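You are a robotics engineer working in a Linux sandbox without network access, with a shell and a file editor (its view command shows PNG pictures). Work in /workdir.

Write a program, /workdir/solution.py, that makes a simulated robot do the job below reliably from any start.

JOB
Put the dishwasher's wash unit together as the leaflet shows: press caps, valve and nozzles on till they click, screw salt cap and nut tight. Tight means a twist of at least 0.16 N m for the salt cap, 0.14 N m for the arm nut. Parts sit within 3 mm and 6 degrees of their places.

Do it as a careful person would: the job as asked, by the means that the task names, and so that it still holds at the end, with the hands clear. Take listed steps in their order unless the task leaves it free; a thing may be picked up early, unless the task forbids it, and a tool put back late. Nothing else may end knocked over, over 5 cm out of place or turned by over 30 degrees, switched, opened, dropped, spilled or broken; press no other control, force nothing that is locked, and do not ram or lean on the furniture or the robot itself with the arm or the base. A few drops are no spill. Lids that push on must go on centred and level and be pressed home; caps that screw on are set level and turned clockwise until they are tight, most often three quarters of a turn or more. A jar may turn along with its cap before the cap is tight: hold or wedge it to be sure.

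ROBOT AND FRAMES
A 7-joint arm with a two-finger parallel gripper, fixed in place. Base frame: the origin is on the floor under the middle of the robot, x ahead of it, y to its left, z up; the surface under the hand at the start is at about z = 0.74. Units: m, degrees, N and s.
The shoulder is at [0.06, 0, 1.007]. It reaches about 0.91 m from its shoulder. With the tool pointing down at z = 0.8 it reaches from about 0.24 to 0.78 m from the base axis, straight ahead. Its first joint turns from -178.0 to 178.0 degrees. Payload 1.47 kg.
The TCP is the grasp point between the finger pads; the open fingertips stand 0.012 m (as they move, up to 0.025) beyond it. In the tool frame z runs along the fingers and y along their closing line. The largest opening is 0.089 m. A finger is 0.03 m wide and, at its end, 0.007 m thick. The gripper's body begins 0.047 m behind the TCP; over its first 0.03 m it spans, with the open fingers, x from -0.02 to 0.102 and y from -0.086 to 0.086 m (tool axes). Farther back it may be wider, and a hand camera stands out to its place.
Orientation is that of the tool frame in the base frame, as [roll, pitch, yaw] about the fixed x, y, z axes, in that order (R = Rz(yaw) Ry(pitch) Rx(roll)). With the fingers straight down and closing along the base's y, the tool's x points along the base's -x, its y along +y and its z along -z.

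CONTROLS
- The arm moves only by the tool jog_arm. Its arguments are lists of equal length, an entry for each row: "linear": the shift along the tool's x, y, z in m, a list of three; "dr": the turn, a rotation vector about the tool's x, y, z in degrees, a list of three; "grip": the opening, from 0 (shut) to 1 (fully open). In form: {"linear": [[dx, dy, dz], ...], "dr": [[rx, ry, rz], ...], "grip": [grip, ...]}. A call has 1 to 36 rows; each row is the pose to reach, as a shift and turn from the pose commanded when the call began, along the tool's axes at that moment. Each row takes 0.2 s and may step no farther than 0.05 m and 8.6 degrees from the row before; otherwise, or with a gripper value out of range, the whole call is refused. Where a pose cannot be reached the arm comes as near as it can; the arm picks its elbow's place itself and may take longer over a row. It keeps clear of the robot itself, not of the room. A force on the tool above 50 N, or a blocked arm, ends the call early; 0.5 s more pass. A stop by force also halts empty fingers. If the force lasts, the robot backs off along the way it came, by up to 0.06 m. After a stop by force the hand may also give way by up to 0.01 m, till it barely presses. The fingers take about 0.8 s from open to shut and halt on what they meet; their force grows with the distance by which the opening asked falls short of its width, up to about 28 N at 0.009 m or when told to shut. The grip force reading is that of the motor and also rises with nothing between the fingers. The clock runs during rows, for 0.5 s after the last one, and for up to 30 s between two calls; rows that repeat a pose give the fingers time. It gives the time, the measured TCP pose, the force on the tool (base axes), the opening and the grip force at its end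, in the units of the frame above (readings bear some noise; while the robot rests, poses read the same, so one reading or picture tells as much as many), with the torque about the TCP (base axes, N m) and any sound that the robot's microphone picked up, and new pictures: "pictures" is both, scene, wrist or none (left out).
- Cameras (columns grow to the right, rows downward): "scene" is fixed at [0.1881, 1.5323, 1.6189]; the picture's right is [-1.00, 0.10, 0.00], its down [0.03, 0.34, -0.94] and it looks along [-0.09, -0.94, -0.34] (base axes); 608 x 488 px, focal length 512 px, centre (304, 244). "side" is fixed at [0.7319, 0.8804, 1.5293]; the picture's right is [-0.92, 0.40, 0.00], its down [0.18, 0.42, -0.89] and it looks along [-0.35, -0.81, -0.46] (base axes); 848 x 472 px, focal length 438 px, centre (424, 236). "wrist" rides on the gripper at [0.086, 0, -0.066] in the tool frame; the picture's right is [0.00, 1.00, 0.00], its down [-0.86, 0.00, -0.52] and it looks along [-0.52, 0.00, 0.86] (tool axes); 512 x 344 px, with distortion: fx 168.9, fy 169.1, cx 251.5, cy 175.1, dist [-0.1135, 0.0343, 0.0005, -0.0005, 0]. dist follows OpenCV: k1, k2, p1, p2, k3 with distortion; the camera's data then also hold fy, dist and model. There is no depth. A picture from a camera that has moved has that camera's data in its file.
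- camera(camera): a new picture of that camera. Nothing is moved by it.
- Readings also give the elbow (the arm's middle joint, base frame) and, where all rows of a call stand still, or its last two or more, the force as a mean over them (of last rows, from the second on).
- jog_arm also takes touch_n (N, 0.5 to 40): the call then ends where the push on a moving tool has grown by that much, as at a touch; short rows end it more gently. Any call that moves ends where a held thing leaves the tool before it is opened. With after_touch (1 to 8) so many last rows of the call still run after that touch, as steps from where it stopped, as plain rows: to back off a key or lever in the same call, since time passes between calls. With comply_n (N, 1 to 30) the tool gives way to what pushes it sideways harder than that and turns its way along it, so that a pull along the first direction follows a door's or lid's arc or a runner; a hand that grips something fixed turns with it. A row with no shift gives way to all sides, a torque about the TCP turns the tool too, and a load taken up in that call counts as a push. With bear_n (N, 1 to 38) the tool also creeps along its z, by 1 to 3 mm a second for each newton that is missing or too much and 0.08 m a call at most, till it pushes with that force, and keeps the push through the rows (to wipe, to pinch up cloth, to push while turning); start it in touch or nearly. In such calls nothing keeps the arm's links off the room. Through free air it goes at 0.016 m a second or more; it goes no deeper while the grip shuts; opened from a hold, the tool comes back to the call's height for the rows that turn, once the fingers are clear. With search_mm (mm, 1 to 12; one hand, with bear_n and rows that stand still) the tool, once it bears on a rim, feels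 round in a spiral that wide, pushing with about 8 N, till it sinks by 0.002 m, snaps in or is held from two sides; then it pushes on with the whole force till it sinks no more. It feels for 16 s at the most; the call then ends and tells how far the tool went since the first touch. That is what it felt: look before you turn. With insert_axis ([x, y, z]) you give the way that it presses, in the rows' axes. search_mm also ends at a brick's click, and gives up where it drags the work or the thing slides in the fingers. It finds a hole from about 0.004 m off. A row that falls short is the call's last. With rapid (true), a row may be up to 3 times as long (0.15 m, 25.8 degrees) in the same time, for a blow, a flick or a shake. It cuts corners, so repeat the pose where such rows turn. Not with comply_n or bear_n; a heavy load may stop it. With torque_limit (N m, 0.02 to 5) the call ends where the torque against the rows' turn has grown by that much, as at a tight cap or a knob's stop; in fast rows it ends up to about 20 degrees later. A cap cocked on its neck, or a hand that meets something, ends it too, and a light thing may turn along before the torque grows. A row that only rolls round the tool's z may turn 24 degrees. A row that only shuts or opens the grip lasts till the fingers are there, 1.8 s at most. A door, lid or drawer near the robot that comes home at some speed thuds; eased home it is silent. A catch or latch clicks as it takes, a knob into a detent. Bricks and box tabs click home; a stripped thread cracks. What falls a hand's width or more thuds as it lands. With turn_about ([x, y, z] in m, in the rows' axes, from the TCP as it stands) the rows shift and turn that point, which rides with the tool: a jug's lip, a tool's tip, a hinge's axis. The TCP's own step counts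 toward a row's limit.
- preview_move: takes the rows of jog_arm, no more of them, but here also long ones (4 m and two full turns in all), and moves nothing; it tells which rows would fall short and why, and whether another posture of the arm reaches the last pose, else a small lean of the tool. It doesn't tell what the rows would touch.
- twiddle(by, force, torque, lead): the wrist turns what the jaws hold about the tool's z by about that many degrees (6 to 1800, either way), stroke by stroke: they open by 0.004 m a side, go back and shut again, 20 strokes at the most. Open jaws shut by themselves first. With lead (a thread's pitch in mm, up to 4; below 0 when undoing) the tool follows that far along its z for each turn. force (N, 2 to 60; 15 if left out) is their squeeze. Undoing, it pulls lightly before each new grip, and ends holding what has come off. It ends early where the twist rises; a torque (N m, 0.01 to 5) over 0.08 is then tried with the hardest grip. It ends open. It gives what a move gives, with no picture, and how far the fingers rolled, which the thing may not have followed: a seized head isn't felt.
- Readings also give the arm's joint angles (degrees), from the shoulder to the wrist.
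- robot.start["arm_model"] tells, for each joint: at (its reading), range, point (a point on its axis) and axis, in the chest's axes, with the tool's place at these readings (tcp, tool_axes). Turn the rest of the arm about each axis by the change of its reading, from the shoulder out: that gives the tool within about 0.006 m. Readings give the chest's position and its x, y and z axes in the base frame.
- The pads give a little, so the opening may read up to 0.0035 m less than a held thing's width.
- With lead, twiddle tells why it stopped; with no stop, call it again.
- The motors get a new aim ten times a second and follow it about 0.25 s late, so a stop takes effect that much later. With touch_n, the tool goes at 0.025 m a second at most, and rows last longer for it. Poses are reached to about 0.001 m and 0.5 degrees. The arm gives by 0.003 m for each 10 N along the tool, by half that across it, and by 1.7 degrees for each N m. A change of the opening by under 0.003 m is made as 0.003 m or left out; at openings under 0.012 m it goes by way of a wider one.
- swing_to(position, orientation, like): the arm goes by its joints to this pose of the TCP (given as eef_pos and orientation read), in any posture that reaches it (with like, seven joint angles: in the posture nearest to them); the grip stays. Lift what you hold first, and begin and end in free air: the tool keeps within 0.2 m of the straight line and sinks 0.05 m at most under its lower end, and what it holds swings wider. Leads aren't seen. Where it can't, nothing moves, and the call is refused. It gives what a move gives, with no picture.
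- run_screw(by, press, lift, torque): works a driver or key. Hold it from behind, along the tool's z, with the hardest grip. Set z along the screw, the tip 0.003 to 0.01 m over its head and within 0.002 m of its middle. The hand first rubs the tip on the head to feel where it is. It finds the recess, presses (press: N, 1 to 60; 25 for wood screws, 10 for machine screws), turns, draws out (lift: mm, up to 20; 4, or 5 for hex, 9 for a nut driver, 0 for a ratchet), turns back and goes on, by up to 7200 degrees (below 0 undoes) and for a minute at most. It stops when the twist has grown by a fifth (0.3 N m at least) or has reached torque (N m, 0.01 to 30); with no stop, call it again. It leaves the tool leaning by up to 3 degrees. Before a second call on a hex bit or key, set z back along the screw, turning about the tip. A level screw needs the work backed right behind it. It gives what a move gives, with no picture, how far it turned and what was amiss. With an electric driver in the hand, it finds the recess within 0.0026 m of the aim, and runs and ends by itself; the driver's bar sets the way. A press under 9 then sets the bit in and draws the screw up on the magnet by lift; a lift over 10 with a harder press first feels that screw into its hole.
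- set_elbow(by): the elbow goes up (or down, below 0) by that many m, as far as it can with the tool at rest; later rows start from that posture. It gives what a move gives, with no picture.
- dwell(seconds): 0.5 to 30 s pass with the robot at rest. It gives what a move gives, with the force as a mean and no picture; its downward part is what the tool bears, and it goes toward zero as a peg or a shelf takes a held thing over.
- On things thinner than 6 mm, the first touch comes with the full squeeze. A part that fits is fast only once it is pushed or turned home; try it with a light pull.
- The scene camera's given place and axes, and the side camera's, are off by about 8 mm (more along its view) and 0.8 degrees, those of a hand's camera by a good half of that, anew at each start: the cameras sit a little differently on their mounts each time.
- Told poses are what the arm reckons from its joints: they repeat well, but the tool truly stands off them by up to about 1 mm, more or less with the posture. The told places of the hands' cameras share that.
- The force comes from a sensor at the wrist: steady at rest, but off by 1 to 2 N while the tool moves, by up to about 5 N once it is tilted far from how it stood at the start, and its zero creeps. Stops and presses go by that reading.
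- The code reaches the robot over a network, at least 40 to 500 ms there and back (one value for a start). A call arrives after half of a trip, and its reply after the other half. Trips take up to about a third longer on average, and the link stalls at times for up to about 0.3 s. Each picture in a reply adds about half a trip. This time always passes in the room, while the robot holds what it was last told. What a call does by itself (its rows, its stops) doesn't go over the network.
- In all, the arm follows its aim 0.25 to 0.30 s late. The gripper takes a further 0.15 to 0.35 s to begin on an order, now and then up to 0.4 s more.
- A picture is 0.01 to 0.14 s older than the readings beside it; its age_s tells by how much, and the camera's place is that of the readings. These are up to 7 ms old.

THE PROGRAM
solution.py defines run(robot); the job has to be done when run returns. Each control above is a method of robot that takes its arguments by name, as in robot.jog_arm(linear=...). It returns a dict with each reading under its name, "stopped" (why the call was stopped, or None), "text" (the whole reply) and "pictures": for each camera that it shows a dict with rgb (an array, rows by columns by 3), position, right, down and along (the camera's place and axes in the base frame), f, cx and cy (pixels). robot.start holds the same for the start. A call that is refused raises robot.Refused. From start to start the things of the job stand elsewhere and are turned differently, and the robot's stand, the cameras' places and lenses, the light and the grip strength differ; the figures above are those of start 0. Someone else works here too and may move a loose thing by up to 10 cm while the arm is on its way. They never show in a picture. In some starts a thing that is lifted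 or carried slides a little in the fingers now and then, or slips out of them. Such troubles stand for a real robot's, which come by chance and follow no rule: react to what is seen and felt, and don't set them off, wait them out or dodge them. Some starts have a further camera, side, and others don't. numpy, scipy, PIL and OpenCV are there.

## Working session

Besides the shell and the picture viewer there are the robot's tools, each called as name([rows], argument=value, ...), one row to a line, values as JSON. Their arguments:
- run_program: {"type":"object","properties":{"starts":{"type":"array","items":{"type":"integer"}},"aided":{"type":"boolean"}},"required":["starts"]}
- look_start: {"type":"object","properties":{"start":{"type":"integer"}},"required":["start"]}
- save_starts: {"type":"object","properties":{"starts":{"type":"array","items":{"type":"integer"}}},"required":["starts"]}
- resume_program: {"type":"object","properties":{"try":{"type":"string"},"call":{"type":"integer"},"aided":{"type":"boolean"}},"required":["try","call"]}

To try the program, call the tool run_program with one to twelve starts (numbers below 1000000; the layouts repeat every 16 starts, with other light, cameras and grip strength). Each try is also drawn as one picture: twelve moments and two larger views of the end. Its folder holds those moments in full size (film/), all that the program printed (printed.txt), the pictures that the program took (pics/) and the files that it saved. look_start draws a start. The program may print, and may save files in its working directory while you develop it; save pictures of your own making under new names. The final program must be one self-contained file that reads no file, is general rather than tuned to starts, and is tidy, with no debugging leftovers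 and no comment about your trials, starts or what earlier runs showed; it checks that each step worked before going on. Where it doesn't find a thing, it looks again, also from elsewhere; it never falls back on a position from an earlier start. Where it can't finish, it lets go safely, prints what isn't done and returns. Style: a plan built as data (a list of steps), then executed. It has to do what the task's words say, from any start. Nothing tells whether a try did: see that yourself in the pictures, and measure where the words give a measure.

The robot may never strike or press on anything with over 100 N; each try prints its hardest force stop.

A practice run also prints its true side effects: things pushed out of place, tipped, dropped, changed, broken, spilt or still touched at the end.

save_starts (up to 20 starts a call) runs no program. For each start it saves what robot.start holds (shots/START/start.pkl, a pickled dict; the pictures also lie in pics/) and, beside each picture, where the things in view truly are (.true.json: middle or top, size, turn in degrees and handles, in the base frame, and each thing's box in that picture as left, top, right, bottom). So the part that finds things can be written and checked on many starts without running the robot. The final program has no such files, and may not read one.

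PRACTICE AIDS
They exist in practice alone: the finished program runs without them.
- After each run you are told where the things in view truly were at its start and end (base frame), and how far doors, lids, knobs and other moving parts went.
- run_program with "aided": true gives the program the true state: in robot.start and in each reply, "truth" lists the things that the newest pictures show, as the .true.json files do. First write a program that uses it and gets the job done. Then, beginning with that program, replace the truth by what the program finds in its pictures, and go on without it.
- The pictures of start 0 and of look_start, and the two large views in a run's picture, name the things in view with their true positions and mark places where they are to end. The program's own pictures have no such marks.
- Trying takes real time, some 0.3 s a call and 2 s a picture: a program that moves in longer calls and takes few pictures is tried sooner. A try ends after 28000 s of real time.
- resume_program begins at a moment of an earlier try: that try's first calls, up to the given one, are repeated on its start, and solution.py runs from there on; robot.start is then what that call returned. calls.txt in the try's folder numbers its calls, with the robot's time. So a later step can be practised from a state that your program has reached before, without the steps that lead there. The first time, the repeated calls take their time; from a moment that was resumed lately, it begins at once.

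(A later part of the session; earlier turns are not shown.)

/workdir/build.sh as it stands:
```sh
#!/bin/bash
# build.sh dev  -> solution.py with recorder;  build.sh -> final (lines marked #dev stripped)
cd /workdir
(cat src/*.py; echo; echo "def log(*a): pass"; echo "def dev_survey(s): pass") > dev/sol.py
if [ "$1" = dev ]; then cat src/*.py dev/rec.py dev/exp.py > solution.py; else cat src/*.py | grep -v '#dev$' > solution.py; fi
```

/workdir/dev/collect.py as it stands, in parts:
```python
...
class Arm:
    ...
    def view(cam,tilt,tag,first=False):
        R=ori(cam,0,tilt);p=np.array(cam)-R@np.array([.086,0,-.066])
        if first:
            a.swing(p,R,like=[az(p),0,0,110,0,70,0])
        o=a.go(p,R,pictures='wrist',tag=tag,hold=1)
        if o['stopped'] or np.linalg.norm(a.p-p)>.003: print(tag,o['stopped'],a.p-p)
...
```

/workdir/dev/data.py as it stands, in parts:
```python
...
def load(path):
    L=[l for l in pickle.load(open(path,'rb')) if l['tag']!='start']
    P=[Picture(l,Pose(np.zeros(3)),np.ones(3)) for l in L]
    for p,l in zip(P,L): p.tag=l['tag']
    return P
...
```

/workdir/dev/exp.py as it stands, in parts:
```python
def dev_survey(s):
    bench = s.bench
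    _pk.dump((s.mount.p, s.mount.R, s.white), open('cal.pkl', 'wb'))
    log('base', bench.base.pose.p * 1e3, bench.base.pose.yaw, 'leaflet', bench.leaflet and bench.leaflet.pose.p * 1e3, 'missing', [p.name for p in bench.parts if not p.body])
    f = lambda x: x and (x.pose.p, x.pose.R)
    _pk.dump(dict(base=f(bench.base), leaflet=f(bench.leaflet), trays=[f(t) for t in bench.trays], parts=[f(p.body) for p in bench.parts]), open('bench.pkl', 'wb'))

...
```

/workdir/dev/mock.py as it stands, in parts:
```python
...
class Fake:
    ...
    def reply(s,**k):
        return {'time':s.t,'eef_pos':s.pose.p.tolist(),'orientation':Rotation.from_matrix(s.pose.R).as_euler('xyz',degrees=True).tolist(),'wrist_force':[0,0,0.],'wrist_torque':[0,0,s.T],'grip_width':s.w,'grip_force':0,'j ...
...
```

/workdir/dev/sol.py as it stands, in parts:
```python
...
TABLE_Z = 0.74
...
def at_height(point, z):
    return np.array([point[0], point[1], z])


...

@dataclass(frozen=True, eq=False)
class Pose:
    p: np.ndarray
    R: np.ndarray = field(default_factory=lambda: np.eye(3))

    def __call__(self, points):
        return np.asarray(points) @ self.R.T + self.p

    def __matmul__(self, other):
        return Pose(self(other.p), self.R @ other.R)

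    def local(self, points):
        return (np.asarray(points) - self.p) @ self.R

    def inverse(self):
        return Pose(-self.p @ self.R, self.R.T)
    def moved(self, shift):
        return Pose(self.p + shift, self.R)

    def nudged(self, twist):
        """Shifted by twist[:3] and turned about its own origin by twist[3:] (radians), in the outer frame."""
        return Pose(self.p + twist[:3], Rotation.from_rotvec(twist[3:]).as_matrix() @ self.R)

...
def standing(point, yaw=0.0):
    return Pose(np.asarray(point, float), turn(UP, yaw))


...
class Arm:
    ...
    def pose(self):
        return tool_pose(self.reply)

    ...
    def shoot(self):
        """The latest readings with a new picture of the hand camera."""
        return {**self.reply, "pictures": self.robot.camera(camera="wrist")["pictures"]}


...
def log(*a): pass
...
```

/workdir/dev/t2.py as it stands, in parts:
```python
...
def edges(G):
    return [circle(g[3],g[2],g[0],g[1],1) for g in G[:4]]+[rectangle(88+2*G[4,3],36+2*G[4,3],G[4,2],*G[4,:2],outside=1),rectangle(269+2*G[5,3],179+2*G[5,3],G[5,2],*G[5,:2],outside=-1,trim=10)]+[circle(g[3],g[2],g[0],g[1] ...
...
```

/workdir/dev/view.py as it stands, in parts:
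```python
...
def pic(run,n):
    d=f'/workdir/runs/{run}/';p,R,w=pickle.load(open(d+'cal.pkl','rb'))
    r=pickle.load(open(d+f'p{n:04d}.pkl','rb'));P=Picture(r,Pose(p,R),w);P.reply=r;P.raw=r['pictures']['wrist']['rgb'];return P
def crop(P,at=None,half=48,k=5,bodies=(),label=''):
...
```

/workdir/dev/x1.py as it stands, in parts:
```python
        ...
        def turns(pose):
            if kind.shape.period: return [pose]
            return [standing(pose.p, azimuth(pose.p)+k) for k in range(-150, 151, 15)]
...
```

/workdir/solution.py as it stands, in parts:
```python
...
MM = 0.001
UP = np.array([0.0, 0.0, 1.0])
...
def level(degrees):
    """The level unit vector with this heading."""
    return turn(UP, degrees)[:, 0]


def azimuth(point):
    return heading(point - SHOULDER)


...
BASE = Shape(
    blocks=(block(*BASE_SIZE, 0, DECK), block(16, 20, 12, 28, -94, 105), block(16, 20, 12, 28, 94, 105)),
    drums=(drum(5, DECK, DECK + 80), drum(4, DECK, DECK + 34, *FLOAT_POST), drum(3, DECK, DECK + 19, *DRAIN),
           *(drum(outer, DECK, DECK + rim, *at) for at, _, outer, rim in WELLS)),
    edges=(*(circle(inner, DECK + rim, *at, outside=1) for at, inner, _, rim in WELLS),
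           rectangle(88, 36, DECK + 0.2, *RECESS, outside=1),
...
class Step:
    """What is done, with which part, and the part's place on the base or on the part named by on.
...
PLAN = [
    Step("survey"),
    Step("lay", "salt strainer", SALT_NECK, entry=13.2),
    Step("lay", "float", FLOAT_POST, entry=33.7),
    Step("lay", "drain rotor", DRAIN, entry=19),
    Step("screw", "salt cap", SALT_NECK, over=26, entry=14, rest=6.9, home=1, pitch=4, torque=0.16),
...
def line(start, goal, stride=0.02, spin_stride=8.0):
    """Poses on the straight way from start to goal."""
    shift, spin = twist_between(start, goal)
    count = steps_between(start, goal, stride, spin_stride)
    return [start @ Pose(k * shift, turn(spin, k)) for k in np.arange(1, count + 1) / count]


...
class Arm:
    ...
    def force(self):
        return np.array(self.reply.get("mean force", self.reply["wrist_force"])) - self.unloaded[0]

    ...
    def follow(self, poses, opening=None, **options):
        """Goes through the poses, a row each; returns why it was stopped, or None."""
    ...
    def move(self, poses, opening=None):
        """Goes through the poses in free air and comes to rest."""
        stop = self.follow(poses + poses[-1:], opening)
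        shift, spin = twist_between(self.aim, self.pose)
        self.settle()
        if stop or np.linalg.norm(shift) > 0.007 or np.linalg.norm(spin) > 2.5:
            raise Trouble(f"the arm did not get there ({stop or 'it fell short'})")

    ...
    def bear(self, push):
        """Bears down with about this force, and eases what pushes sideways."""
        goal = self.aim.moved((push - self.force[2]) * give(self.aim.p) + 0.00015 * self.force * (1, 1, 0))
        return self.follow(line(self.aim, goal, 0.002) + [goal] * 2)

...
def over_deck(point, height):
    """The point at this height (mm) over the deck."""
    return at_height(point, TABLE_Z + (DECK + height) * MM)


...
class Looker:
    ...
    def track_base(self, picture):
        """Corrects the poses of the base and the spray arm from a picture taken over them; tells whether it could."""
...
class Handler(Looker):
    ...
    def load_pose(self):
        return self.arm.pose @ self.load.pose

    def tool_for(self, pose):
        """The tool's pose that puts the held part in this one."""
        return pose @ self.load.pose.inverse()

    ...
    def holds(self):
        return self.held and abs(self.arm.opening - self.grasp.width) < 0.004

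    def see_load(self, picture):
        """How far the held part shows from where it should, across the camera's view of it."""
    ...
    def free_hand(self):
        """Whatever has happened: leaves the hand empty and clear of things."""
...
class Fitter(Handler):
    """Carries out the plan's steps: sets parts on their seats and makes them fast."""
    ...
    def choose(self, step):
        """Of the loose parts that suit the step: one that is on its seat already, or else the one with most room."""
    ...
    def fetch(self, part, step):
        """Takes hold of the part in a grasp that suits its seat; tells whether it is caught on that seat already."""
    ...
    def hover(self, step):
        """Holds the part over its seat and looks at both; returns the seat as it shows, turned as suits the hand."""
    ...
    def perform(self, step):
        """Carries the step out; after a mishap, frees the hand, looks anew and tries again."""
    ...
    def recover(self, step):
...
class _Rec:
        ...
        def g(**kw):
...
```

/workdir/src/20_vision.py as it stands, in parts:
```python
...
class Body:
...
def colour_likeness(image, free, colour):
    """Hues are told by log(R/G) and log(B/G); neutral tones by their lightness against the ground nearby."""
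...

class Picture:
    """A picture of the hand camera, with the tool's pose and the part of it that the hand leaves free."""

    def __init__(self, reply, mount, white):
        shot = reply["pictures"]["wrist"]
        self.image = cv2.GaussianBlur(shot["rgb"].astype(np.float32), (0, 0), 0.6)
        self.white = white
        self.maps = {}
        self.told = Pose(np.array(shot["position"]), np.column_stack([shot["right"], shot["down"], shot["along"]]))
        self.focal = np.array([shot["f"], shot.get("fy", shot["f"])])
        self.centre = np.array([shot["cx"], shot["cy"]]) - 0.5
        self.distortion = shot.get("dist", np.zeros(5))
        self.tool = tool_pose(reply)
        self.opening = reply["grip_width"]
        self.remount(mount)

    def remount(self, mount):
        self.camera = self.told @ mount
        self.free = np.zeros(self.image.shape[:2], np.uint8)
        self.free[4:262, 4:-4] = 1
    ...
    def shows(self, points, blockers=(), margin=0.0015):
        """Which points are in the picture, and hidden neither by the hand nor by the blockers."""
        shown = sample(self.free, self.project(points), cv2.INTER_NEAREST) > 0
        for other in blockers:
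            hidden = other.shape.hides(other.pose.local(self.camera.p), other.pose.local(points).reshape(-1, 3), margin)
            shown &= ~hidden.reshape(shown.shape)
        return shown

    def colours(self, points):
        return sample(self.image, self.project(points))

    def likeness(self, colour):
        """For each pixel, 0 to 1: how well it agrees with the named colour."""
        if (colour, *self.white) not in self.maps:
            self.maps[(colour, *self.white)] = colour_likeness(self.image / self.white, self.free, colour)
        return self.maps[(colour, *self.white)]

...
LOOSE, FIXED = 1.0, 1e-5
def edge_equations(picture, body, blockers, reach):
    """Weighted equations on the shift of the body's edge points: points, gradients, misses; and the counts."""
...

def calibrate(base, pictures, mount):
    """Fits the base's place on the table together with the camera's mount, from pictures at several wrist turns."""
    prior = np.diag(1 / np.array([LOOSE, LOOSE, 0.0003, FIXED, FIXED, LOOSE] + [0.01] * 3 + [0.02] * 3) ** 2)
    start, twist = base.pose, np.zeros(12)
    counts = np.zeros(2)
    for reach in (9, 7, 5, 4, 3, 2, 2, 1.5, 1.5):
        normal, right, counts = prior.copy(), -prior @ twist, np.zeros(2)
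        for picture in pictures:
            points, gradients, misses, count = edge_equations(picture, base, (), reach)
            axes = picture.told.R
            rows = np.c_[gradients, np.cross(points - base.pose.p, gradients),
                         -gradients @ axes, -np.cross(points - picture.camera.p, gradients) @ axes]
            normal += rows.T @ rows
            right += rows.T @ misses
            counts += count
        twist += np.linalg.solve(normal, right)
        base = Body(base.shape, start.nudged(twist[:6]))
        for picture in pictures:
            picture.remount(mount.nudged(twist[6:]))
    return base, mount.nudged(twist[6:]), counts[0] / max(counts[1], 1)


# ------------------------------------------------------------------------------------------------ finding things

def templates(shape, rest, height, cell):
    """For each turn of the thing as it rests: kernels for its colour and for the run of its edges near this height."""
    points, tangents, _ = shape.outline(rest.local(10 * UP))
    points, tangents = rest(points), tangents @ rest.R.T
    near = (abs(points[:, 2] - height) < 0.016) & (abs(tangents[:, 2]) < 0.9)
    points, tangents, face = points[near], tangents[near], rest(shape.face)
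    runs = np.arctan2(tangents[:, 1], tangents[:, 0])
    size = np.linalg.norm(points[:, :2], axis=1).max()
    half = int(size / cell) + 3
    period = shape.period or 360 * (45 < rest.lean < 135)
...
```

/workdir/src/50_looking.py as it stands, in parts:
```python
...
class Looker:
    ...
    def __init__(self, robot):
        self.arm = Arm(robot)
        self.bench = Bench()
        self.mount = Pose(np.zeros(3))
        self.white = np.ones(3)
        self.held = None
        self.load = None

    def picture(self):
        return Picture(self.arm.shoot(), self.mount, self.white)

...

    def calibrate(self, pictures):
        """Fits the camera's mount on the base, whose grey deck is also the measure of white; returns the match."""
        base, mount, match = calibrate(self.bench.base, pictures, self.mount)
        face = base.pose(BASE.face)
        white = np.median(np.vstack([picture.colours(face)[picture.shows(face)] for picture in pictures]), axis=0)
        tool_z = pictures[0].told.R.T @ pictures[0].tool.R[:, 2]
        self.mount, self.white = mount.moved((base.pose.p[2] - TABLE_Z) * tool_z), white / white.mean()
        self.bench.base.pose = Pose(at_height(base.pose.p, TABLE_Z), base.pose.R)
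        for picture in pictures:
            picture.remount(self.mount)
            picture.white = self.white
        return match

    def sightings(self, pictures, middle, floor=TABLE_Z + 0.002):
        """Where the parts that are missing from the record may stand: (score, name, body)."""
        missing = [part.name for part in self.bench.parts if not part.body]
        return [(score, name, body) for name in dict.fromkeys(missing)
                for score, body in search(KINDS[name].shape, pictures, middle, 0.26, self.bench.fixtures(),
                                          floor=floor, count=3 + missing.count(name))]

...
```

```bash
cd /workdir && python3 - <<'EOF'
import re
def sub(f,a,b,n=1):
    s=open(f).read(); assert s.count(a)>=1,(f,a); open(f,'w').write(s.replace(a,b) if n==0 else s.replace(a,b,n))
# calibration object
sub('src/20_vision.py','''class Picture:
    """A picture of the hand camera, with the tool's pose and the part of it that the hand leaves free."""

    def __init__(self, reply, mount, white):
        shot = reply["pictures"]["wrist"]
        self.image = cv2.GaussianBlur(shot["rgb"].astype(np.float32), (0, 0), 0.6)
        self.white = white
        self.maps = {}
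''','''@dataclass(frozen=True, eq=False)
class Calibration:
    """The camera's pose against its told one, the steady offset in the tool's told place, and the colour of white."""
    mount: Pose = Pose(np.zeros(3))
    offset: tuple = (0, 0, 0)
    white: tuple = (1, 1, 1)


class Picture:
    """A picture of the hand camera, with the tool's pose and the part of it that the hand leaves free."""

    def __init__(self, reply, calibration):
        shot = reply["pictures"]["wrist"]
        self.image = cv2.GaussianBlur(shot["rgb"].astype(np.float32), (0, 0), 0.6)
''')
sub('src/20_vision.py','''        self.remount(mount)

    def remount(self, mount):
        self.camera = self.told @ mount
''','''        self.adopt(calibration)

    def adopt(self, calibration):
        self.camera = self.told.moved(calibration.offset) @ calibration.mount
        self.white = calibration.white
        self.maps = {}
''')
sub('src/20_vision.py','''        if (colour, *self.white) not in self.maps:
            self.maps[(colour, *self.white)] = colour_likeness(self.image / self.white, self.free, colour)
        return self.maps[(colour, *self.white)]''','''        if colour not in self.maps:
            self.maps[colour] = colour_likeness(self.image / self.white, self.free, colour)
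        return self.maps[colour]''')
s=open('src/20_vision.py').read()
a=s.index('def calibrate(');b=s.index('# ------------------------------------------------------------------------------------------------ finding things')
s=s[:a]+'''def calibrate(base, pictures, mount):
    """Fits the base's place on the table together with the camera's mount, from pictures at several wrist turns.

    The base's grey deck is the measure of white. Returns the base, the calibration and the share of matching edges."""
    rows = np.vstack([np.c_[picture.tool.R, np.eye(3)[:, :2]] for picture in pictures])
    gaps = np.concatenate([picture.tool.p - picture.told.p for picture in pictures])
    offset = (*np.linalg.lstsq(rows, gaps, rcond=1e-3)[0][3:], 0) if abs(np.ptp(rows[:, 0])) > 1.5 else (0, 0, 0)
    prior = np.diag(1 / np.array([LOOSE, LOOSE, 0.0003, FIXED, FIXED, LOOSE] + [0.01] * 3 + [0.02] * 3) ** 2)
    start, twist = base.pose, np.zeros(12)
    for reach in (9, 7, 5, 4, 3, 2, 2, 1.5, 1.5):
        normal, right, counts = prior.copy(), -prior @ twist, np.zeros(2)
        for picture in pictures:
            picture.adopt(Calibration(mount.nudged(twist[6:]), offset))
            points, gradients, misses, count = edge_equations(picture, base, (), reach)
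            axes = picture.told.R
            rows = np.c_[gradients, np.cross(points - base.pose.p, gradients),
                         -gradients @ axes, -np.cross(points - picture.camera.p, gradients) @ axes]
            normal += rows.T @ rows
            right += rows.T @ misses
            counts += count
        twist += np.linalg.solve(normal, right)
        base = Body(base.shape, start.nudged(twist[:6]))
    face = base.pose(base.shape.face)
    white = np.median(np.vstack([picture.colours(face)[picture.shows(face)] for picture in pictures]), axis=0)
    tool_z = pictures[0].told.R.T @ pictures[0].tool.R[:, 2]
    calibration = Calibration(mount.nudged(twist[6:]).moved((base.pose.p[2] - TABLE_Z) * tool_z), offset,
                              white / white.mean())
    for picture in pictures:
        picture.adopt(calibration)
    return standing(at_height(base.pose.p, TABLE_Z), base.pose.yaw), calibration, counts[0] / max(counts[1], 1)


'''+s[b:]
open('src/20_vision.py','w').write(s)
s=open('src/50_looking.py').read()
a=s.index('    def calibrate(');b=s.index('    def sightings(')
s=s[:a]+'''    def calibrate(self, pictures):
        """Calibrates the camera on the base; returns the match."""
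        self.bench.base.pose, self.calibration, match = calibrate(self.bench.base, pictures, self.calibration.mount)
        return match

'''+s[b:]
s=s.replace('''        self.mount = Pose(np.zeros(3))
        self.white = np.ones(3)
''','''        self.calibration = Calibration()
''').replace('Picture(self.arm.shoot(), self.mount, self.white)','Picture(self.arm.shoot(), self.calibration)')
open('src/50_looking.py','w').write(s)
sub('dev/exp.py',"_pk.dump((s.mount.p, s.mount.R, s.white), open('cal.pkl', 'wb'))","c = s.calibration; _pk.dump((c.mount.p, c.mount.R, c.white, c.offset), open('cal.pkl', 'wb')); log('offset', np.array(c.offset) * 1e3)")
sub('dev/view.py',"p,R,w=pickle.load(open(d+'cal.pkl','rb'))","p,R,w,*o=pickle.load(open(d+'cal.pkl','rb'))")
sub('dev/view.py',"Picture(r,Pose(p,R),w)","Picture(r,Calibration(Pose(p,R),o[0] if o else (0,0,0),w))")
EOF
cat dev/mock.py | head -80; sed -n 1,40p dev/t13.py
```

```text
import sys,pickle,time,os,glob
os.makedirs('/tmp/mock',exist_ok=True);os.chdir('/tmp/mock')
sys.path.insert(0,'/workdir')
import solution as S
from solution import *
class Fake:
    class Refused(Exception):pass
    def __init__(s):
        s.pose=Pose(np.array([.45,.2,1.0]),tool_axes(30));s.w=.0888;s.t=0;s.T=0;s.start=s.reply();s.width=0;s.n=0;s.stuck=0
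    def reply(s,**k):
        return {'time':s.t,'eef_pos':s.pose.p.tolist(),'orientation':Rotation.from_matrix(s.pose.R).as_euler('xyz',degrees=True).tolist(),'wrist_force':[0,0,0.],'wrist_torque':[0,0,s.T],'grip_width':s.w,'grip_force':0,'joint angles':[0]*7,'text':'','stopped':None,**k}
    def swing_to(s,position,orientation,like):
        s.pose=Pose(np.array(position),Rotation.from_euler('xyz',orientation,degrees=True).as_matrix());s.t+=3;return s.reply()
    def jog_arm(s,linear,dr,grip,**o):
        assert 1<=len(linear)<=36
        a=s.pose;prev=a;F=s.F;st=s.step;s.n+=1;stop=None;text=''
        for l,r in zip(linear,dr):
            p=a@Pose(np.array(l),turn(r,1));sh,sp=twist_between(prev,p)
            assert np.linalg.norm(sh)<=.05 and np.linalg.norm(sp)<=8.6,(sh,sp)
            if overreach(p)>.006 or abs(wrist_turn(p))>160: print('   UNREACH',st,overreach(p),wrist_turn(p))
            s.t+=.2
            if o.get('touch_n')==3 and sh[2]>1e-4:
                if F.held:
                    foot=(p@F.load.pose).p;lim=over_deck(foot,st.rest+(3 if not s.stuck and st.rest<st.entry and s.n%4==0 else 0))[2] if F.bench.on_base(foot) else .744
                    if foot[2]<lim: p=p.moved((lim-foot[2])*UP);stop='touch';s.stuck=1
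                elif s.w<.002 and p([0,0,fingertip(0)])[2]<over_deck(p.p,st.rest+KINDS[st.part].top+2)[2]: stop='touch';s.click=2
            prev=p
            if stop:break
        s.click=getattr(s,'click',0)-1
        if s.click==0:text='heard: snap'
        s.pose=prev;s.w=max(grip[-1]*.0888,s.width if grip[-1]==0 and (F.held or s.closing) else 0);s.t+=.7
        if 'torque_limit' in o and F.held.turned+280>360*(st.rest-st.home)/st.pitch: stop='torque';s.T=.12
        elif s.T: s.T=s.T+.03 if grip[-1]==0 else 0
        return s.reply(text=text,stopped=stop)
def patch(fake,d):
    def survey(s,step):
        fake.F=s;s.arm.retreat()
        B=s.bench;B.base=Body(BASE,Pose(at_height(d['base'][0],.74),d['base'][1]));B.leaflet=Body(LEAFLET,Pose(*d['leaflet']));B.trays=[Body(TRAY,Pose(*t)) for t in d['trays']]
        for p,x in zip(B.parts,d['parts']):p.put(Pose(*x))
    L=S.Looker
    L.survey=survey;L.picture=lambda s:None
    def look_at(s,part,facing): s.view_from(part.top+UP*.11,facing=facing);return True
    def track(s,p):
        sp=s.bench.part('spray arm')
        if fake.step.action=='align' and not hasattr(fake,'al'): fake.al=1;sp.put(standing(sp.body.pose.p,sp.body.pose.yaw+20))
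        return True
    L.look_at=look_at;L.track_base=track;S.Handler.see_load=lambda s,p:0;L.check=lambda s,p:0;S.locate=lambda b,p,bl:(b,1);S.in_view=lambda *a:0
    L.look_again=lambda s,m,*a:s.view_around(m)
    S.dev_caught=lambda *a:True
    if not hasattr(S.Handler,'_c'): S.Handler._c=S.Handler.close_on;S.Fitter._p=S.Fitter.perform
    def perform(s,step): fake.step=step;fake.stuck=0;fake.closing=0;S.Fitter._p(s,step)
    S.Fitter.perform=perform
    def close_on(s,part,pose,grasp):
        fake.width=grasp.width;fake.closing=1;S.Handler._c(s,part,pose,grasp);fake.closing=0
        gap=s.bench.room(part).shaft(pose@grasp.tool,hand_shape(grasp.width+PLAY),.04);tilt=180-grasp.tool.lean
        if gap<.004 or tilt>1 or abs(grasp.tool.p[0])>.002: print(f'   {part.name} gap {gap*1e3:.1f} tilt {tilt:.0f} x {grasp.tool.p[0]*1e3:.0f};',end='')
    S.Handler.close_on=close_on
S.log=lambda *a:print('\n',*a) if 'TROUBLE' in str(a[0]) or 'Traceback' in str(a[0]) or os.environ.get('V') else None
for s in sys.argv[1:]:
    f=Fake();patch(f,pickle.load(open(f'/workdir/dev/benches/{s}.pkl','rb')));t=time.time();print('layout',s,end='');S._run(f);print('  sim',round(f.t),'calls',f.n,'cpu',round(time.time()-t))
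# replay of 008 surveys with the current code
from view import *
import sol,re,time
for run in sys.argv[1:]:
    d=f'/workdir/runs/{run}/';L=open(d+'log.txt').read().split('\nbase ')[0]
    ns=[int(x) for x in re.findall(r'#(\d+) picture',L)];R=[pickle.load(open(d+f'p{n:04d}.pkl','rb')) for n in ns]
    class Rb: start=R[0]
    K=Looker(Rb);K.arm.retreat=lambda:0;it=iter(R)
    def vf(*a,**k):
        r=next(it) if len(K.bench.trays)==0 else min(R[-8:],key=lambda r:np.linalg.norm(np.array(r["pictures"]["wrist"]["position"])-a[0]));K.arm.reply=r;return Picture(r,K.mount,K.white)
    K.view_from=vf;sc=[];sol.log=lambda *a:sc.append((a[3],a[1]))
    t=time.time();K.survey(None);B=pickle.load(open(d+'bench.pkl','rb'))
    old=[(p.name,x[0]) for p,x in zip(K.bench.parts,B['parts']) if x]
    err=[min([apart(p.body.pose.p,q) for n,q in old if n==p.name]+[1]) if p.body else 9 for p in K.bench.parts]
    print(run,round(time.time()-t),'max dev',round(max(err)*1e3,1),'lowest',[(float(a),b) for a,b in sorted(sc)[:3]],'missing',[p.name for p in K.bench.parts if not p.body],flush=True)
    pickle.dump((K.mount.p,K.mount.R,K.white),open(d+'cal2.pkl','wb'))
```

```bash
cd /workdir && python3 - <<'EOF'
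f='src/20_vision.py';s=open(f).read()
a=s.index('    rows = np.vstack([np.c_[picture.tool.R');b=s.index('    prior = np.diag(1 / np.array([LOOSE, LOOSE, 0.0003')
s=s[:a]+'''    offset = reading_offset(pictures)
'''+s[b:]
s=s.replace('''def calibrate(base, pictures, mount):''','''def reading_offset(pictures):
    """The part of the gap between the told places of tool and camera that does not turn with the tool."""
    rows = [np.c_[picture.tool.R, np.eye(3)] for picture in pictures] + [np.c_[np.zeros((3, 3)), 0.3 * np.eye(3)]]
    gaps = [picture.tool.p - picture.told.p for picture in pictures] + [np.zeros(3)]
    return np.linalg.lstsq(np.vstack(rows), np.concatenate(gaps), rcond=None)[0][3:]


def calibrate(base, pictures, mount):''')
open(f,'w').write(s)
EOF
cat > dev/exp2.py <<'EOF'

FULL = list(PLAN)
def probe(s, _):
    arm, bench = s.arm, s.bench
    rng = np.random.default_rng(int(abs(arm.robot.start['eef_pos'][0]) * 1e4))
    steps = {st.at[0]: st for st in FULL if st.on}
    def note(tag, st, pic=True):
        ok = ''
        if pic:
            P = s.picture(); lg = globals()['log']; got = []
            globals()['log'] = lambda *a: got.append(a)
            try: ok = s.track_base(P); s.see_load(P)
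            finally: globals()['log'] = lg
            A = [g for g in got if g[0] == '   arm']; S = [g for g in got if g[0] == '   seen'][-1]
            ok = (f'yaw {A[-1][3]} lean {A[-1][5]} m {A[-1][6]}' if A and ok else 'LOST') + f' seen {S[1]} pitch {S[2][1]}'
        seat = bench.seat(st); R = seat.R[:, :2] * np.sign(st.at[0])
        log('   Y', tag, 'e', (s.load_pose.p - seat.p) @ R * 1e3, 'd', round(st.entry - s.height, 1), 'F', arm.force @ R, round(arm.force[2], 1), ok)
    for trial in range(12):
        st = steps[(-109, 109, -77, 45, 109, -109, 77, -45)[trial % 8]]
        try:
            if not s.holds():
                part = s.in_work = s.choose(st); s.fetch(part, st)
            st = replace(st, part=s.held.name)
            off = np.zeros(3) if trial % 2 == 0 else 1.2 * MM * level(rng.uniform(0, 360))
            seat = s.hover(st)
            log('   TRIAL', trial, st.at[0], 'off', off @ (bench.seat(st).R[:, :2] * np.sign(st.at[0])) * 1e3)
            seat = seat.moved(off)
            above = s.tool_for(Pose(over_deck(seat.p, st.entry + 3), seat.R))
            centred = Pose(at_height(above.p, arm.aim.p[2]), above.R)
            side = above.moved(0.0015 * level(azimuth(above.p) + 90))
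            arm.move([centred] + line(centred, side) + [side, above]); note('above', st)
            for k in range(9):
                goal = arm.aim.moved(-(0.0025 if k == 0 else 0.0012) * UP)
                arm.follow(line(arm.aim, goal, 0.0008) + [goal] * 2); note('step', st)
                if arm.force[2] > 1.5: break
            for push in (5, 8): arm.bear(push); note(f'push{push}', st, push == 8)
            if trial % 4 >= 2:
                arm.bear(4); mid = arm.aim
                for r in (1.5, 2.5):
                    arm.follow([mid.moved(r * MM * min(1, k / 3, (18 - k) / 3) * level(30 * k)) for k in range(19)] + [mid] * 2); note(f'stir{r}', st)
                arm.bear(8); note('push8', st, False)
            arm.bear(12); arm.bear(12); note('push12', st)
            arm.bear(0); arm.bear(0); note('eased', st, False)
            for k in range(7):
                goal = arm.aim.moved(0.0018 * UP); arm.follow(line(arm.aim, goal, 0.001) + [goal] * 2); note('lift', st, k == 6)
        except Trouble as t:
            log('   TROUBLE', t)
            try: s.recover(st)
            except Trouble as t: log('   TROUBLE2', t)
    s.free_hand()
Fitter.probe = probe
def run(robot):
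    r = _Rec(robot); f = Fitter(r)
    try:
        for step in [s for s in FULL if s.part in ('feed tower', 'bearing ring', 'spray arm', 'arm nut') or s.action == 'survey'] + [Step('probe')]:
            log('=====', step, step.at); f.perform(step)
    except Exception:
        import traceback; log(traceback.format_exc())
EOF
./build.sh dev && cat dev/exp2.py >> solution.py && cd dev && python3 - <<'EOF'
from view import *
import re
for s in (4,6,0):
    run=f'009_start{s}';L=open(f'/workdir/runs/{run}/log.txt').read().split('record')[0]
    ns=[int(x) for x in re.findall(r'#(\d+) picture',L)][:-8][-9:]
    d=pickle.load(open(f'/workdir/runs/{run}/bench.pkl','rb'));base=Body(BASE,Pose(*d['base']))
    Ps=[pic(run,n) for n in ns]
    print(reading_offset(Ps[:5])*1e3,reading_offset(Ps)*1e3,reading_offset([pic(run,int(f[-8:-4])) for f in glob.glob(f'/workdir/runs/{run}/p*.pkl')[::4]])*1e3)
    b,c,m=calibrate(base,Ps,Pose(np.zeros(3)));print(b.p-base.pose.p,c.mount.p*1e3,c.white,m)
EOF
cd .. && python3 -c "import solution" && rm -f log.txt
```

```text
[ 0.54 -0.02 -0.02] [0.6  0.12 0.41] [0.59 0.12 0.55]
[0. 0. 0.] [-5.06 -1.26 -4.38] [1.01 0.98 1.01] 0.9816693944353518
[0.29 0.23 0.02] [0.54 0.28 0.43] [0.54 0.23 0.5 ]
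[0. 0. 0.] [ 0.32  8.3  -0.09] [1.   1.01 0.99] 0.9927382753403934
[-0.4  -0.11 -0.02] [-0.3  -0.32  0.32] [-0.17 -0.38  0.11]
[-0. -0.  0.] [ -2.45   3.57 -12.29] [0.99 1.   1.01] 0.9700374531835206
```

run_program(starts=[4,7,10,12,15,2])

```text
start 4: the program ran to its end; ended at 962 s after 586 calls; force stops 0; side effects: none; picture: runs/010_start4/film.png
truly, at the start (base frame, m): wash unit base middle [0.43, 0.289, 0.8], turned -123.0 degrees; fine filter middle [0.094, 0.478, 0.76], turned -28.0 degrees; coarse filter middle [0.17, 0.438, 0.767], turned -28.0 degrees; sump sieve middle [0.21, 0.643, 0.755], turned -28.0 degrees; drain rotor middle [0.134, 0.564, 0.756], turned -28.0 degrees; float middle [0.269, 0.481, 0.754], turned -28.0 degrees; salt strainer middle [0.782, 0.215, 0.753], turned 61.0 degrees; feed tower middle [0.724, 0.119, 0.765], turned 41.0 degrees; bearing ring middle [0.612, -0.029, 0.749], turned -144.0 degrees; bare spray arm middle [0.587, 0.113, 0.755], turned 45.0 degrees; drain cover middle [0.205, 0.527, 0.759], turned -28.0 degrees; check valve middle [0.236, 0.414, 0.757], turned -28.0 degrees; float cap middle [0.302, 0.56, 0.751], turned -28.0 degrees; salt cap middle [0.767, 0.074, 0.759], turned -45.0 degrees; arm nut middle [0.672, -0.021, 0.753], turned -45.0 degrees; nozzle middle [0.578, 0.01, 0.753], turned 56.0 degrees
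truly, at the end (base frame, m): wash unit base middle [0.43, 0.289, 0.8], turned -123.0 degrees; fine filter middle [0.094, 0.478, 0.76], turned -28.0 degrees; coarse filter middle [0.17, 0.438, 0.767], turned -28.0 degrees; sump sieve middle [0.21, 0.643, 0.755], turned -28.0 degrees; drain rotor middle [0.134, 0.564, 0.756], turned -28.0 degrees; float middle [0.269, 0.481, 0.754], turned -28.0 degrees; salt strainer middle [0.782, 0.215, 0.753], turned 61.0 degrees; feed tower middle [0.422, 0.295, 0.801], turned 85.0 degrees; bearing ring middle [0.421, 0.295, 0.827], turned -117.0 degrees; bare spray arm middle [0.421, 0.294, 0.843], turned 62.0 degrees; drain cover middle [0.205, 0.527, 0.759], turned -28.0 degrees; check valve middle [0.236, 0.414, 0.757], turned -28.0 degrees; float cap middle [0.302, 0.56, 0.751], turned -28.0 degrees; salt cap middle [0.767, 0.074, 0.759], turned -45.0 degrees; arm nut middle [0.421, 0.295, 0.858], turned 151.0 degrees; nozzle middle [0.573, 0.014, 0.753], turned 49.0 degrees

start 7: the program ran to its end; ended at 950 s after 601 calls; force stops 0; side effects: none; picture: runs/010_start7/film.png
truly, at the start (base frame, m): wash unit base middle [0.481, 0.409, 0.8], turned -108.0 degrees; fine filter middle [0.117, 0.578, 0.76], turned -41.0 degrees; coarse filter middle [0.181, 0.522, 0.767], turned -41.0 degrees; sump sieve middle [0.267, 0.712, 0.755], turned -41.0 degrees; drain rotor middle [0.175, 0.653, 0.756], turned -41.0 degrees; float middle [0.288, 0.542, 0.754], turned -41.0 degrees; salt strainer middle [0.852, 0.295, 0.753], turned 78.0 degrees; feed tower middle [0.754, 0.243, 0.765], turned 136.0 degrees; bearing ring middle [0.717, 0.142, 0.749], turned -44.0 degrees; bare spray arm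 middle [0.622, 0.219, 0.755], turned 45.0 degrees; drain cover middle [0.236, 0.6, 0.759], turned -41.0 degrees; check valve middle [0.24, 0.484, 0.757], turned -41.0 degrees; float cap middle [0.338, 0.611, 0.751], turned -41.0 degrees; salt cap middle [0.803, 0.18, 0.759], turned -45.0 degrees; arm nut middle [0.707, 0.085, 0.753], turned -45.0 degrees; parts tray middle [0.235, 0.608, 0.746], turned -41.0 degrees
truly, at the end (base frame, m): wash unit base middle [0.481, 0.409, 0.8], turned -108.0 degrees; fine filter middle [0.117, 0.578, 0.76], turned -41.0 degrees; coarse filter middle [0.181, 0.522, 0.767], turned -41.0 degrees; sump sieve middle [0.267, 0.712, 0.755], turned -41.0 degrees; drain rotor middle [0.175, 0.653, 0.756], turned -41.0 degrees; float middle [0.288, 0.542, 0.754], turned -41.0 degrees; salt strainer middle [0.852, 0.295, 0.753], turned 78.0 degrees; feed tower middle [0.472, 0.412, 0.801], turned 162.0 degrees; bearing ring middle [0.471, 0.412, 0.827], turned -16.0 degrees; bare spray arm middle [0.471, 0.412, 0.843], turned 69.0 degrees; drain cover middle [0.236, 0.6, 0.759], turned -41.0 degrees; check valve middle [0.24, 0.484, 0.757], turned -41.0 degrees; float cap middle [0.338, 0.611, 0.751], turned -41.0 degrees; salt cap middle [0.803, 0.18, 0.759], turned -45.0 degrees; arm nut middle [0.471, 0.412, 0.858], turned 145.0 degrees; nozzle middle [0.665, 0.149, 0.753], turned -29.0 degrees

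start 10: the program ran to its end; ended at 930 s after 612 calls; force stops 0; side effects: none; picture: runs/010_start10/film.png
truly, at the start (base frame, m): wash unit base middle [0.455, 0.397, 0.8], turned 30.0 degrees; fine filter middle [0.07, 0.542, 0.76], turned -36.0 degrees; coarse filter middle [0.138, 0.492, 0.767], turned -36.0 degrees; sump sieve middle [0.208, 0.688, 0.755], turned -36.0 degrees; drain rotor middle [0.122, 0.622, 0.756], turned -36.0 degrees; float middle [0.243, 0.52, 0.754], turned -36.0 degrees; salt strainer middle [0.681, 0.206, 0.757], turned -126.0 degrees; feed tower middle [0.658, 0.156, 0.765], turned -45.0 degrees; bearing ring middle [0.711, 0.096, 0.749], turned -45.0 degrees; bare spray arm middle [0.587, 0.184, 0.755], turned 45.0 degrees; drain cover middle [0.186, 0.574, 0.759], turned -36.0 degrees; check valve middle [0.201, 0.458, 0.757], turned -36.0 degrees; float cap middle [0.287, 0.593, 0.751], turned -36.0 degrees; salt cap middle [0.75, 0.146, 0.759], turned 62.0 degrees; arm nut middle [0.672, 0.05, 0.753], turned -45.0 degrees; nozzle middle [0.612, 0.139, 0.753], turned -176.0 degrees
truly, at the end (base frame, m): wash unit base middle [0.455, 0.397, 0.8], turned 30.0 degrees; fine filter middle [0.07, 0.542, 0.76], turned -36.0 degrees; coarse filter middle [0.138, 0.492, 0.767], turned -36.0 degrees; sump sieve middle [0.208, 0.688, 0.755], turned -36.0 degrees; drain rotor middle [0.122, 0.622, 0.756], turned -36.0 degrees; float middle [0.243, 0.52, 0.754], turned -36.0 degrees; salt strainer middle [0.681, 0.206, 0.757], turned -126.0 degrees; feed tower middle [0.46, 0.388, 0.801], turned -11.0 degrees; bearing ring middle [0.46, 0.388, 0.827], turned -11.0 degrees; bare spray arm middle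 [0.46, 0.388, 0.843], turned 19.0 degrees; drain cover middle [0.186, 0.574, 0.759], turned -36.0 degrees; check valve middle [0.201, 0.458, 0.757], turned -36.0 degrees; float cap middle [0.287, 0.593, 0.751], turned -36.0 degrees; salt cap middle [0.75, 0.146, 0.759], turned 62.0 degrees; arm nut middle [0.46, 0.388, 0.858], turned 152.0 degrees; nozzle middle [0.612, 0.139, 0.753], turned -176.0 degrees

start 12: the program ran to its end; ended at 374 s after 235 calls; force stops 0; side effects: none; picture: runs/010_start12/film.png
truly, at the start (base frame, m): wash unit base middle [0.453, 0.303, 0.8], turned -116.0 degrees; fine filter middle [0.059, 0.48, 0.76], turned -37.0 degrees; coarse filter middle [0.126, 0.429, 0.767], turned -37.0 degrees; sump sieve middle [0.2, 0.624, 0.755], turned -37.0 degrees; drain rotor middle [0.113, 0.559, 0.756], turned -37.0 degrees; float middle [0.232, 0.455, 0.754], turned -37.0 degrees; salt strainer middle [0.707, 0.161, 0.757], turned -159.0 degrees; feed tower middle [0.743, 0.073, 0.765], turned -160.0 degrees; bearing ring middle [0.702, 0.025, 0.749], turned -46.0 degrees; bare spray arm middle [0.58, 0.116, 0.755], turned 44.0 degrees; drain cover middle [0.176, 0.51, 0.759], turned -37.0 degrees; check valve middle [0.188, 0.394, 0.757], turned -37.0 degrees; float cap middle [0.277, 0.527, 0.751], turned -37.0 degrees; salt cap middle [0.838, 0.165, 0.755], turned 167.0 degrees; arm nut middle [0.628, 0.082, 0.753], turned 116.0 degrees; nozzle middle [0.613, 0.038, 0.753], turned -46.0 degrees
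truly, at the end (base frame, m): wash unit base middle [0.453, 0.303, 0.8], turned -116.0 degrees; fine filter middle [0.059, 0.48, 0.76], turned -37.0 degrees; coarse filter middle [0.126, 0.429, 0.767], turned -37.0 degrees; sump sieve middle [0.2, 0.624, 0.755], turned -37.0 degrees; drain rotor middle [0.113, 0.559, 0.756], turned -37.0 degrees; float middle [0.232, 0.455, 0.754], turned -37.0 degrees; salt strainer middle [0.707, 0.161, 0.757], turned -159.0 degrees; feed tower middle [0.444, 0.308, 0.801], turned -108.0 degrees; bearing ring middle [0.702, 0.025, 0.749], turned -46.0 degrees; bare spray arm middle [0.58, 0.116, 0.755], turned 44.0 degrees; drain cover middle [0.176, 0.51, 0.759], turned -37.0 degrees; check valve middle [0.188, 0.394, 0.757], turned -37.0 degrees; float cap middle [0.277, 0.527, 0.751], turned -37.0 degrees; salt cap middle [0.838, 0.165, 0.755], turned 167.0 degrees; arm nut middle [0.628, 0.082, 0.753], turned 116.0 degrees; nozzle middle [0.613, 0.038, 0.753], turned -46.0 degrees

start 15: the program ran to its end; ended at 953 s after 603 calls; force stops 0; side effects: none; picture: runs/010_start15/film.png
truly, at the start (base frame, m): wash unit base middle [0.402, 0.34, 0.8], turned -159.0 degrees; fine filter middle [0.043, 0.514, 0.76], turned -33.0 degrees; coarse filter middle [0.114, 0.468, 0.767], turned -33.0 degrees; sump sieve middle [0.173, 0.668, 0.755], turned -33.0 degrees; drain rotor middle [0.091, 0.596, 0.756], turned -33.0 degrees; float middle [0.217, 0.502, 0.754], turned -33.0 degrees; salt strainer middle [0.783, 0.174, 0.753], turned 36.0 degrees; feed tower middle [0.654, 0.18, 0.765], turned 48.0 degrees; bearing ring middle [0.675, 0.06, 0.749], turned -45.0 degrees; bare spray arm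 middle [0.552, 0.149, 0.755], turned 45.0 degrees; drain cover middle [0.158, 0.553, 0.759], turned -33.0 degrees; check valve middle [0.178, 0.438, 0.757], turned -33.0 degrees; float cap middle [0.257, 0.577, 0.751], turned -33.0 degrees; salt cap middle [0.711, 0.109, 0.759], turned -21.0 degrees; arm nut middle [0.636, 0.014, 0.753], turned -45.0 degrees; nozzle middle [0.61, 0.051, 0.753], turned -59.0 degrees
truly, at the end (base frame, m): wash unit base middle [0.402, 0.34, 0.8], turned -159.0 degrees; fine filter middle [0.043, 0.514, 0.76], turned -33.0 degrees; coarse filter middle [0.114, 0.468, 0.767], turned -33.0 degrees; sump sieve middle [0.173, 0.668, 0.755], turned -33.0 degrees; drain rotor middle [0.091, 0.596, 0.756], turned -33.0 degrees; float middle [0.217, 0.502, 0.754], turned -33.0 degrees; salt strainer middle [0.783, 0.174, 0.753], turned 36.0 degrees; feed tower middle [0.399, 0.35, 0.801], turned 79.0 degrees; bearing ring middle [0.399, 0.349, 0.827], turned -18.0 degrees; bare spray arm middle [0.398, 0.349, 0.843], turned 25.0 degrees; drain cover middle [0.158, 0.553, 0.759], turned -33.0 degrees; check valve middle [0.178, 0.438, 0.757], turned -33.0 degrees; float cap middle [0.257, 0.577, 0.751], turned -33.0 degrees; salt cap middle [0.711, 0.109, 0.759], turned -21.0 degrees; arm nut middle [0.399, 0.349, 0.858], turned 158.0 degrees; nozzle middle [0.621, 0.049, 0.753], turned -67.0 degrees

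start 2: the program ran to its end; ended at 1056 s after 612 calls; force stops 0; side effects: none; picture: runs/010_start2/film.png
truly, at the start (base frame, m): wash unit base middle [0.446, 0.346, 0.8], turned -121.0 degrees; fine filter middle [0.123, 0.557, 0.76], turned -33.0 degrees; coarse filter middle [0.195, 0.512, 0.767], turned -33.0 degrees; sump sieve middle [0.252, 0.713, 0.755], turned -33.0 degrees; drain rotor middle [0.17, 0.64, 0.756], turned -33.0 degrees; float middle [0.298, 0.547, 0.754], turned -33.0 degrees; salt strainer middle [0.738, 0.229, 0.757], turned -86.0 degrees; feed tower middle [0.693, 0.191, 0.765], turned -45.0 degrees; bearing ring middle [0.728, 0.144, 0.749], turned -131.0 degrees; bare spray arm middle [0.622, 0.219, 0.755], turned 45.0 degrees; drain cover middle [0.237, 0.597, 0.759], turned -33.0 degrees; check valve middle [0.259, 0.482, 0.757], turned -33.0 degrees; float cap middle [0.337, 0.623, 0.751], turned -33.0 degrees; salt cap middle [0.803, 0.18, 0.759], turned -45.0 degrees; arm nut middle [0.707, 0.085, 0.753], turned -45.0 degrees; nozzle middle [0.658, 0.141, 0.753], turned -45.0 degrees
truly, at the end (base frame, m): wash unit base middle [0.446, 0.346, 0.8], turned -121.0 degrees; fine filter middle [0.123, 0.557, 0.76], turned -33.0 degrees; coarse filter middle [0.195, 0.512, 0.767], turned -33.0 degrees; sump sieve middle [0.252, 0.713, 0.755], turned -33.0 degrees; drain rotor middle [0.17, 0.64, 0.756], turned -33.0 degrees; float middle [0.298, 0.547, 0.754], turned -33.0 degrees; salt strainer middle [0.738, 0.229, 0.757], turned -87.0 degrees; feed tower middle [0.438, 0.351, 0.801], turned -18.0 degrees; bearing ring middle [0.438, 0.352, 0.827], turned -95.0 degrees; bare spray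 arm middle [0.438, 0.352, 0.843], turned 85.0 degrees; drain cover middle [0.237, 0.597, 0.759], turned -33.0 degrees; check valve middle [0.259, 0.482, 0.757], turned -33.0 degrees; float cap middle [0.337, 0.623, 0.751], turned -33.0 degrees; salt cap middle [0.803, 0.18, 0.759], turned -45.0 degrees; arm nut middle [0.438, 0.351, 0.858], turned 147.0 degrees; nozzle middle [0.664, 0.147, 0.753], turned -40.0 degrees
```

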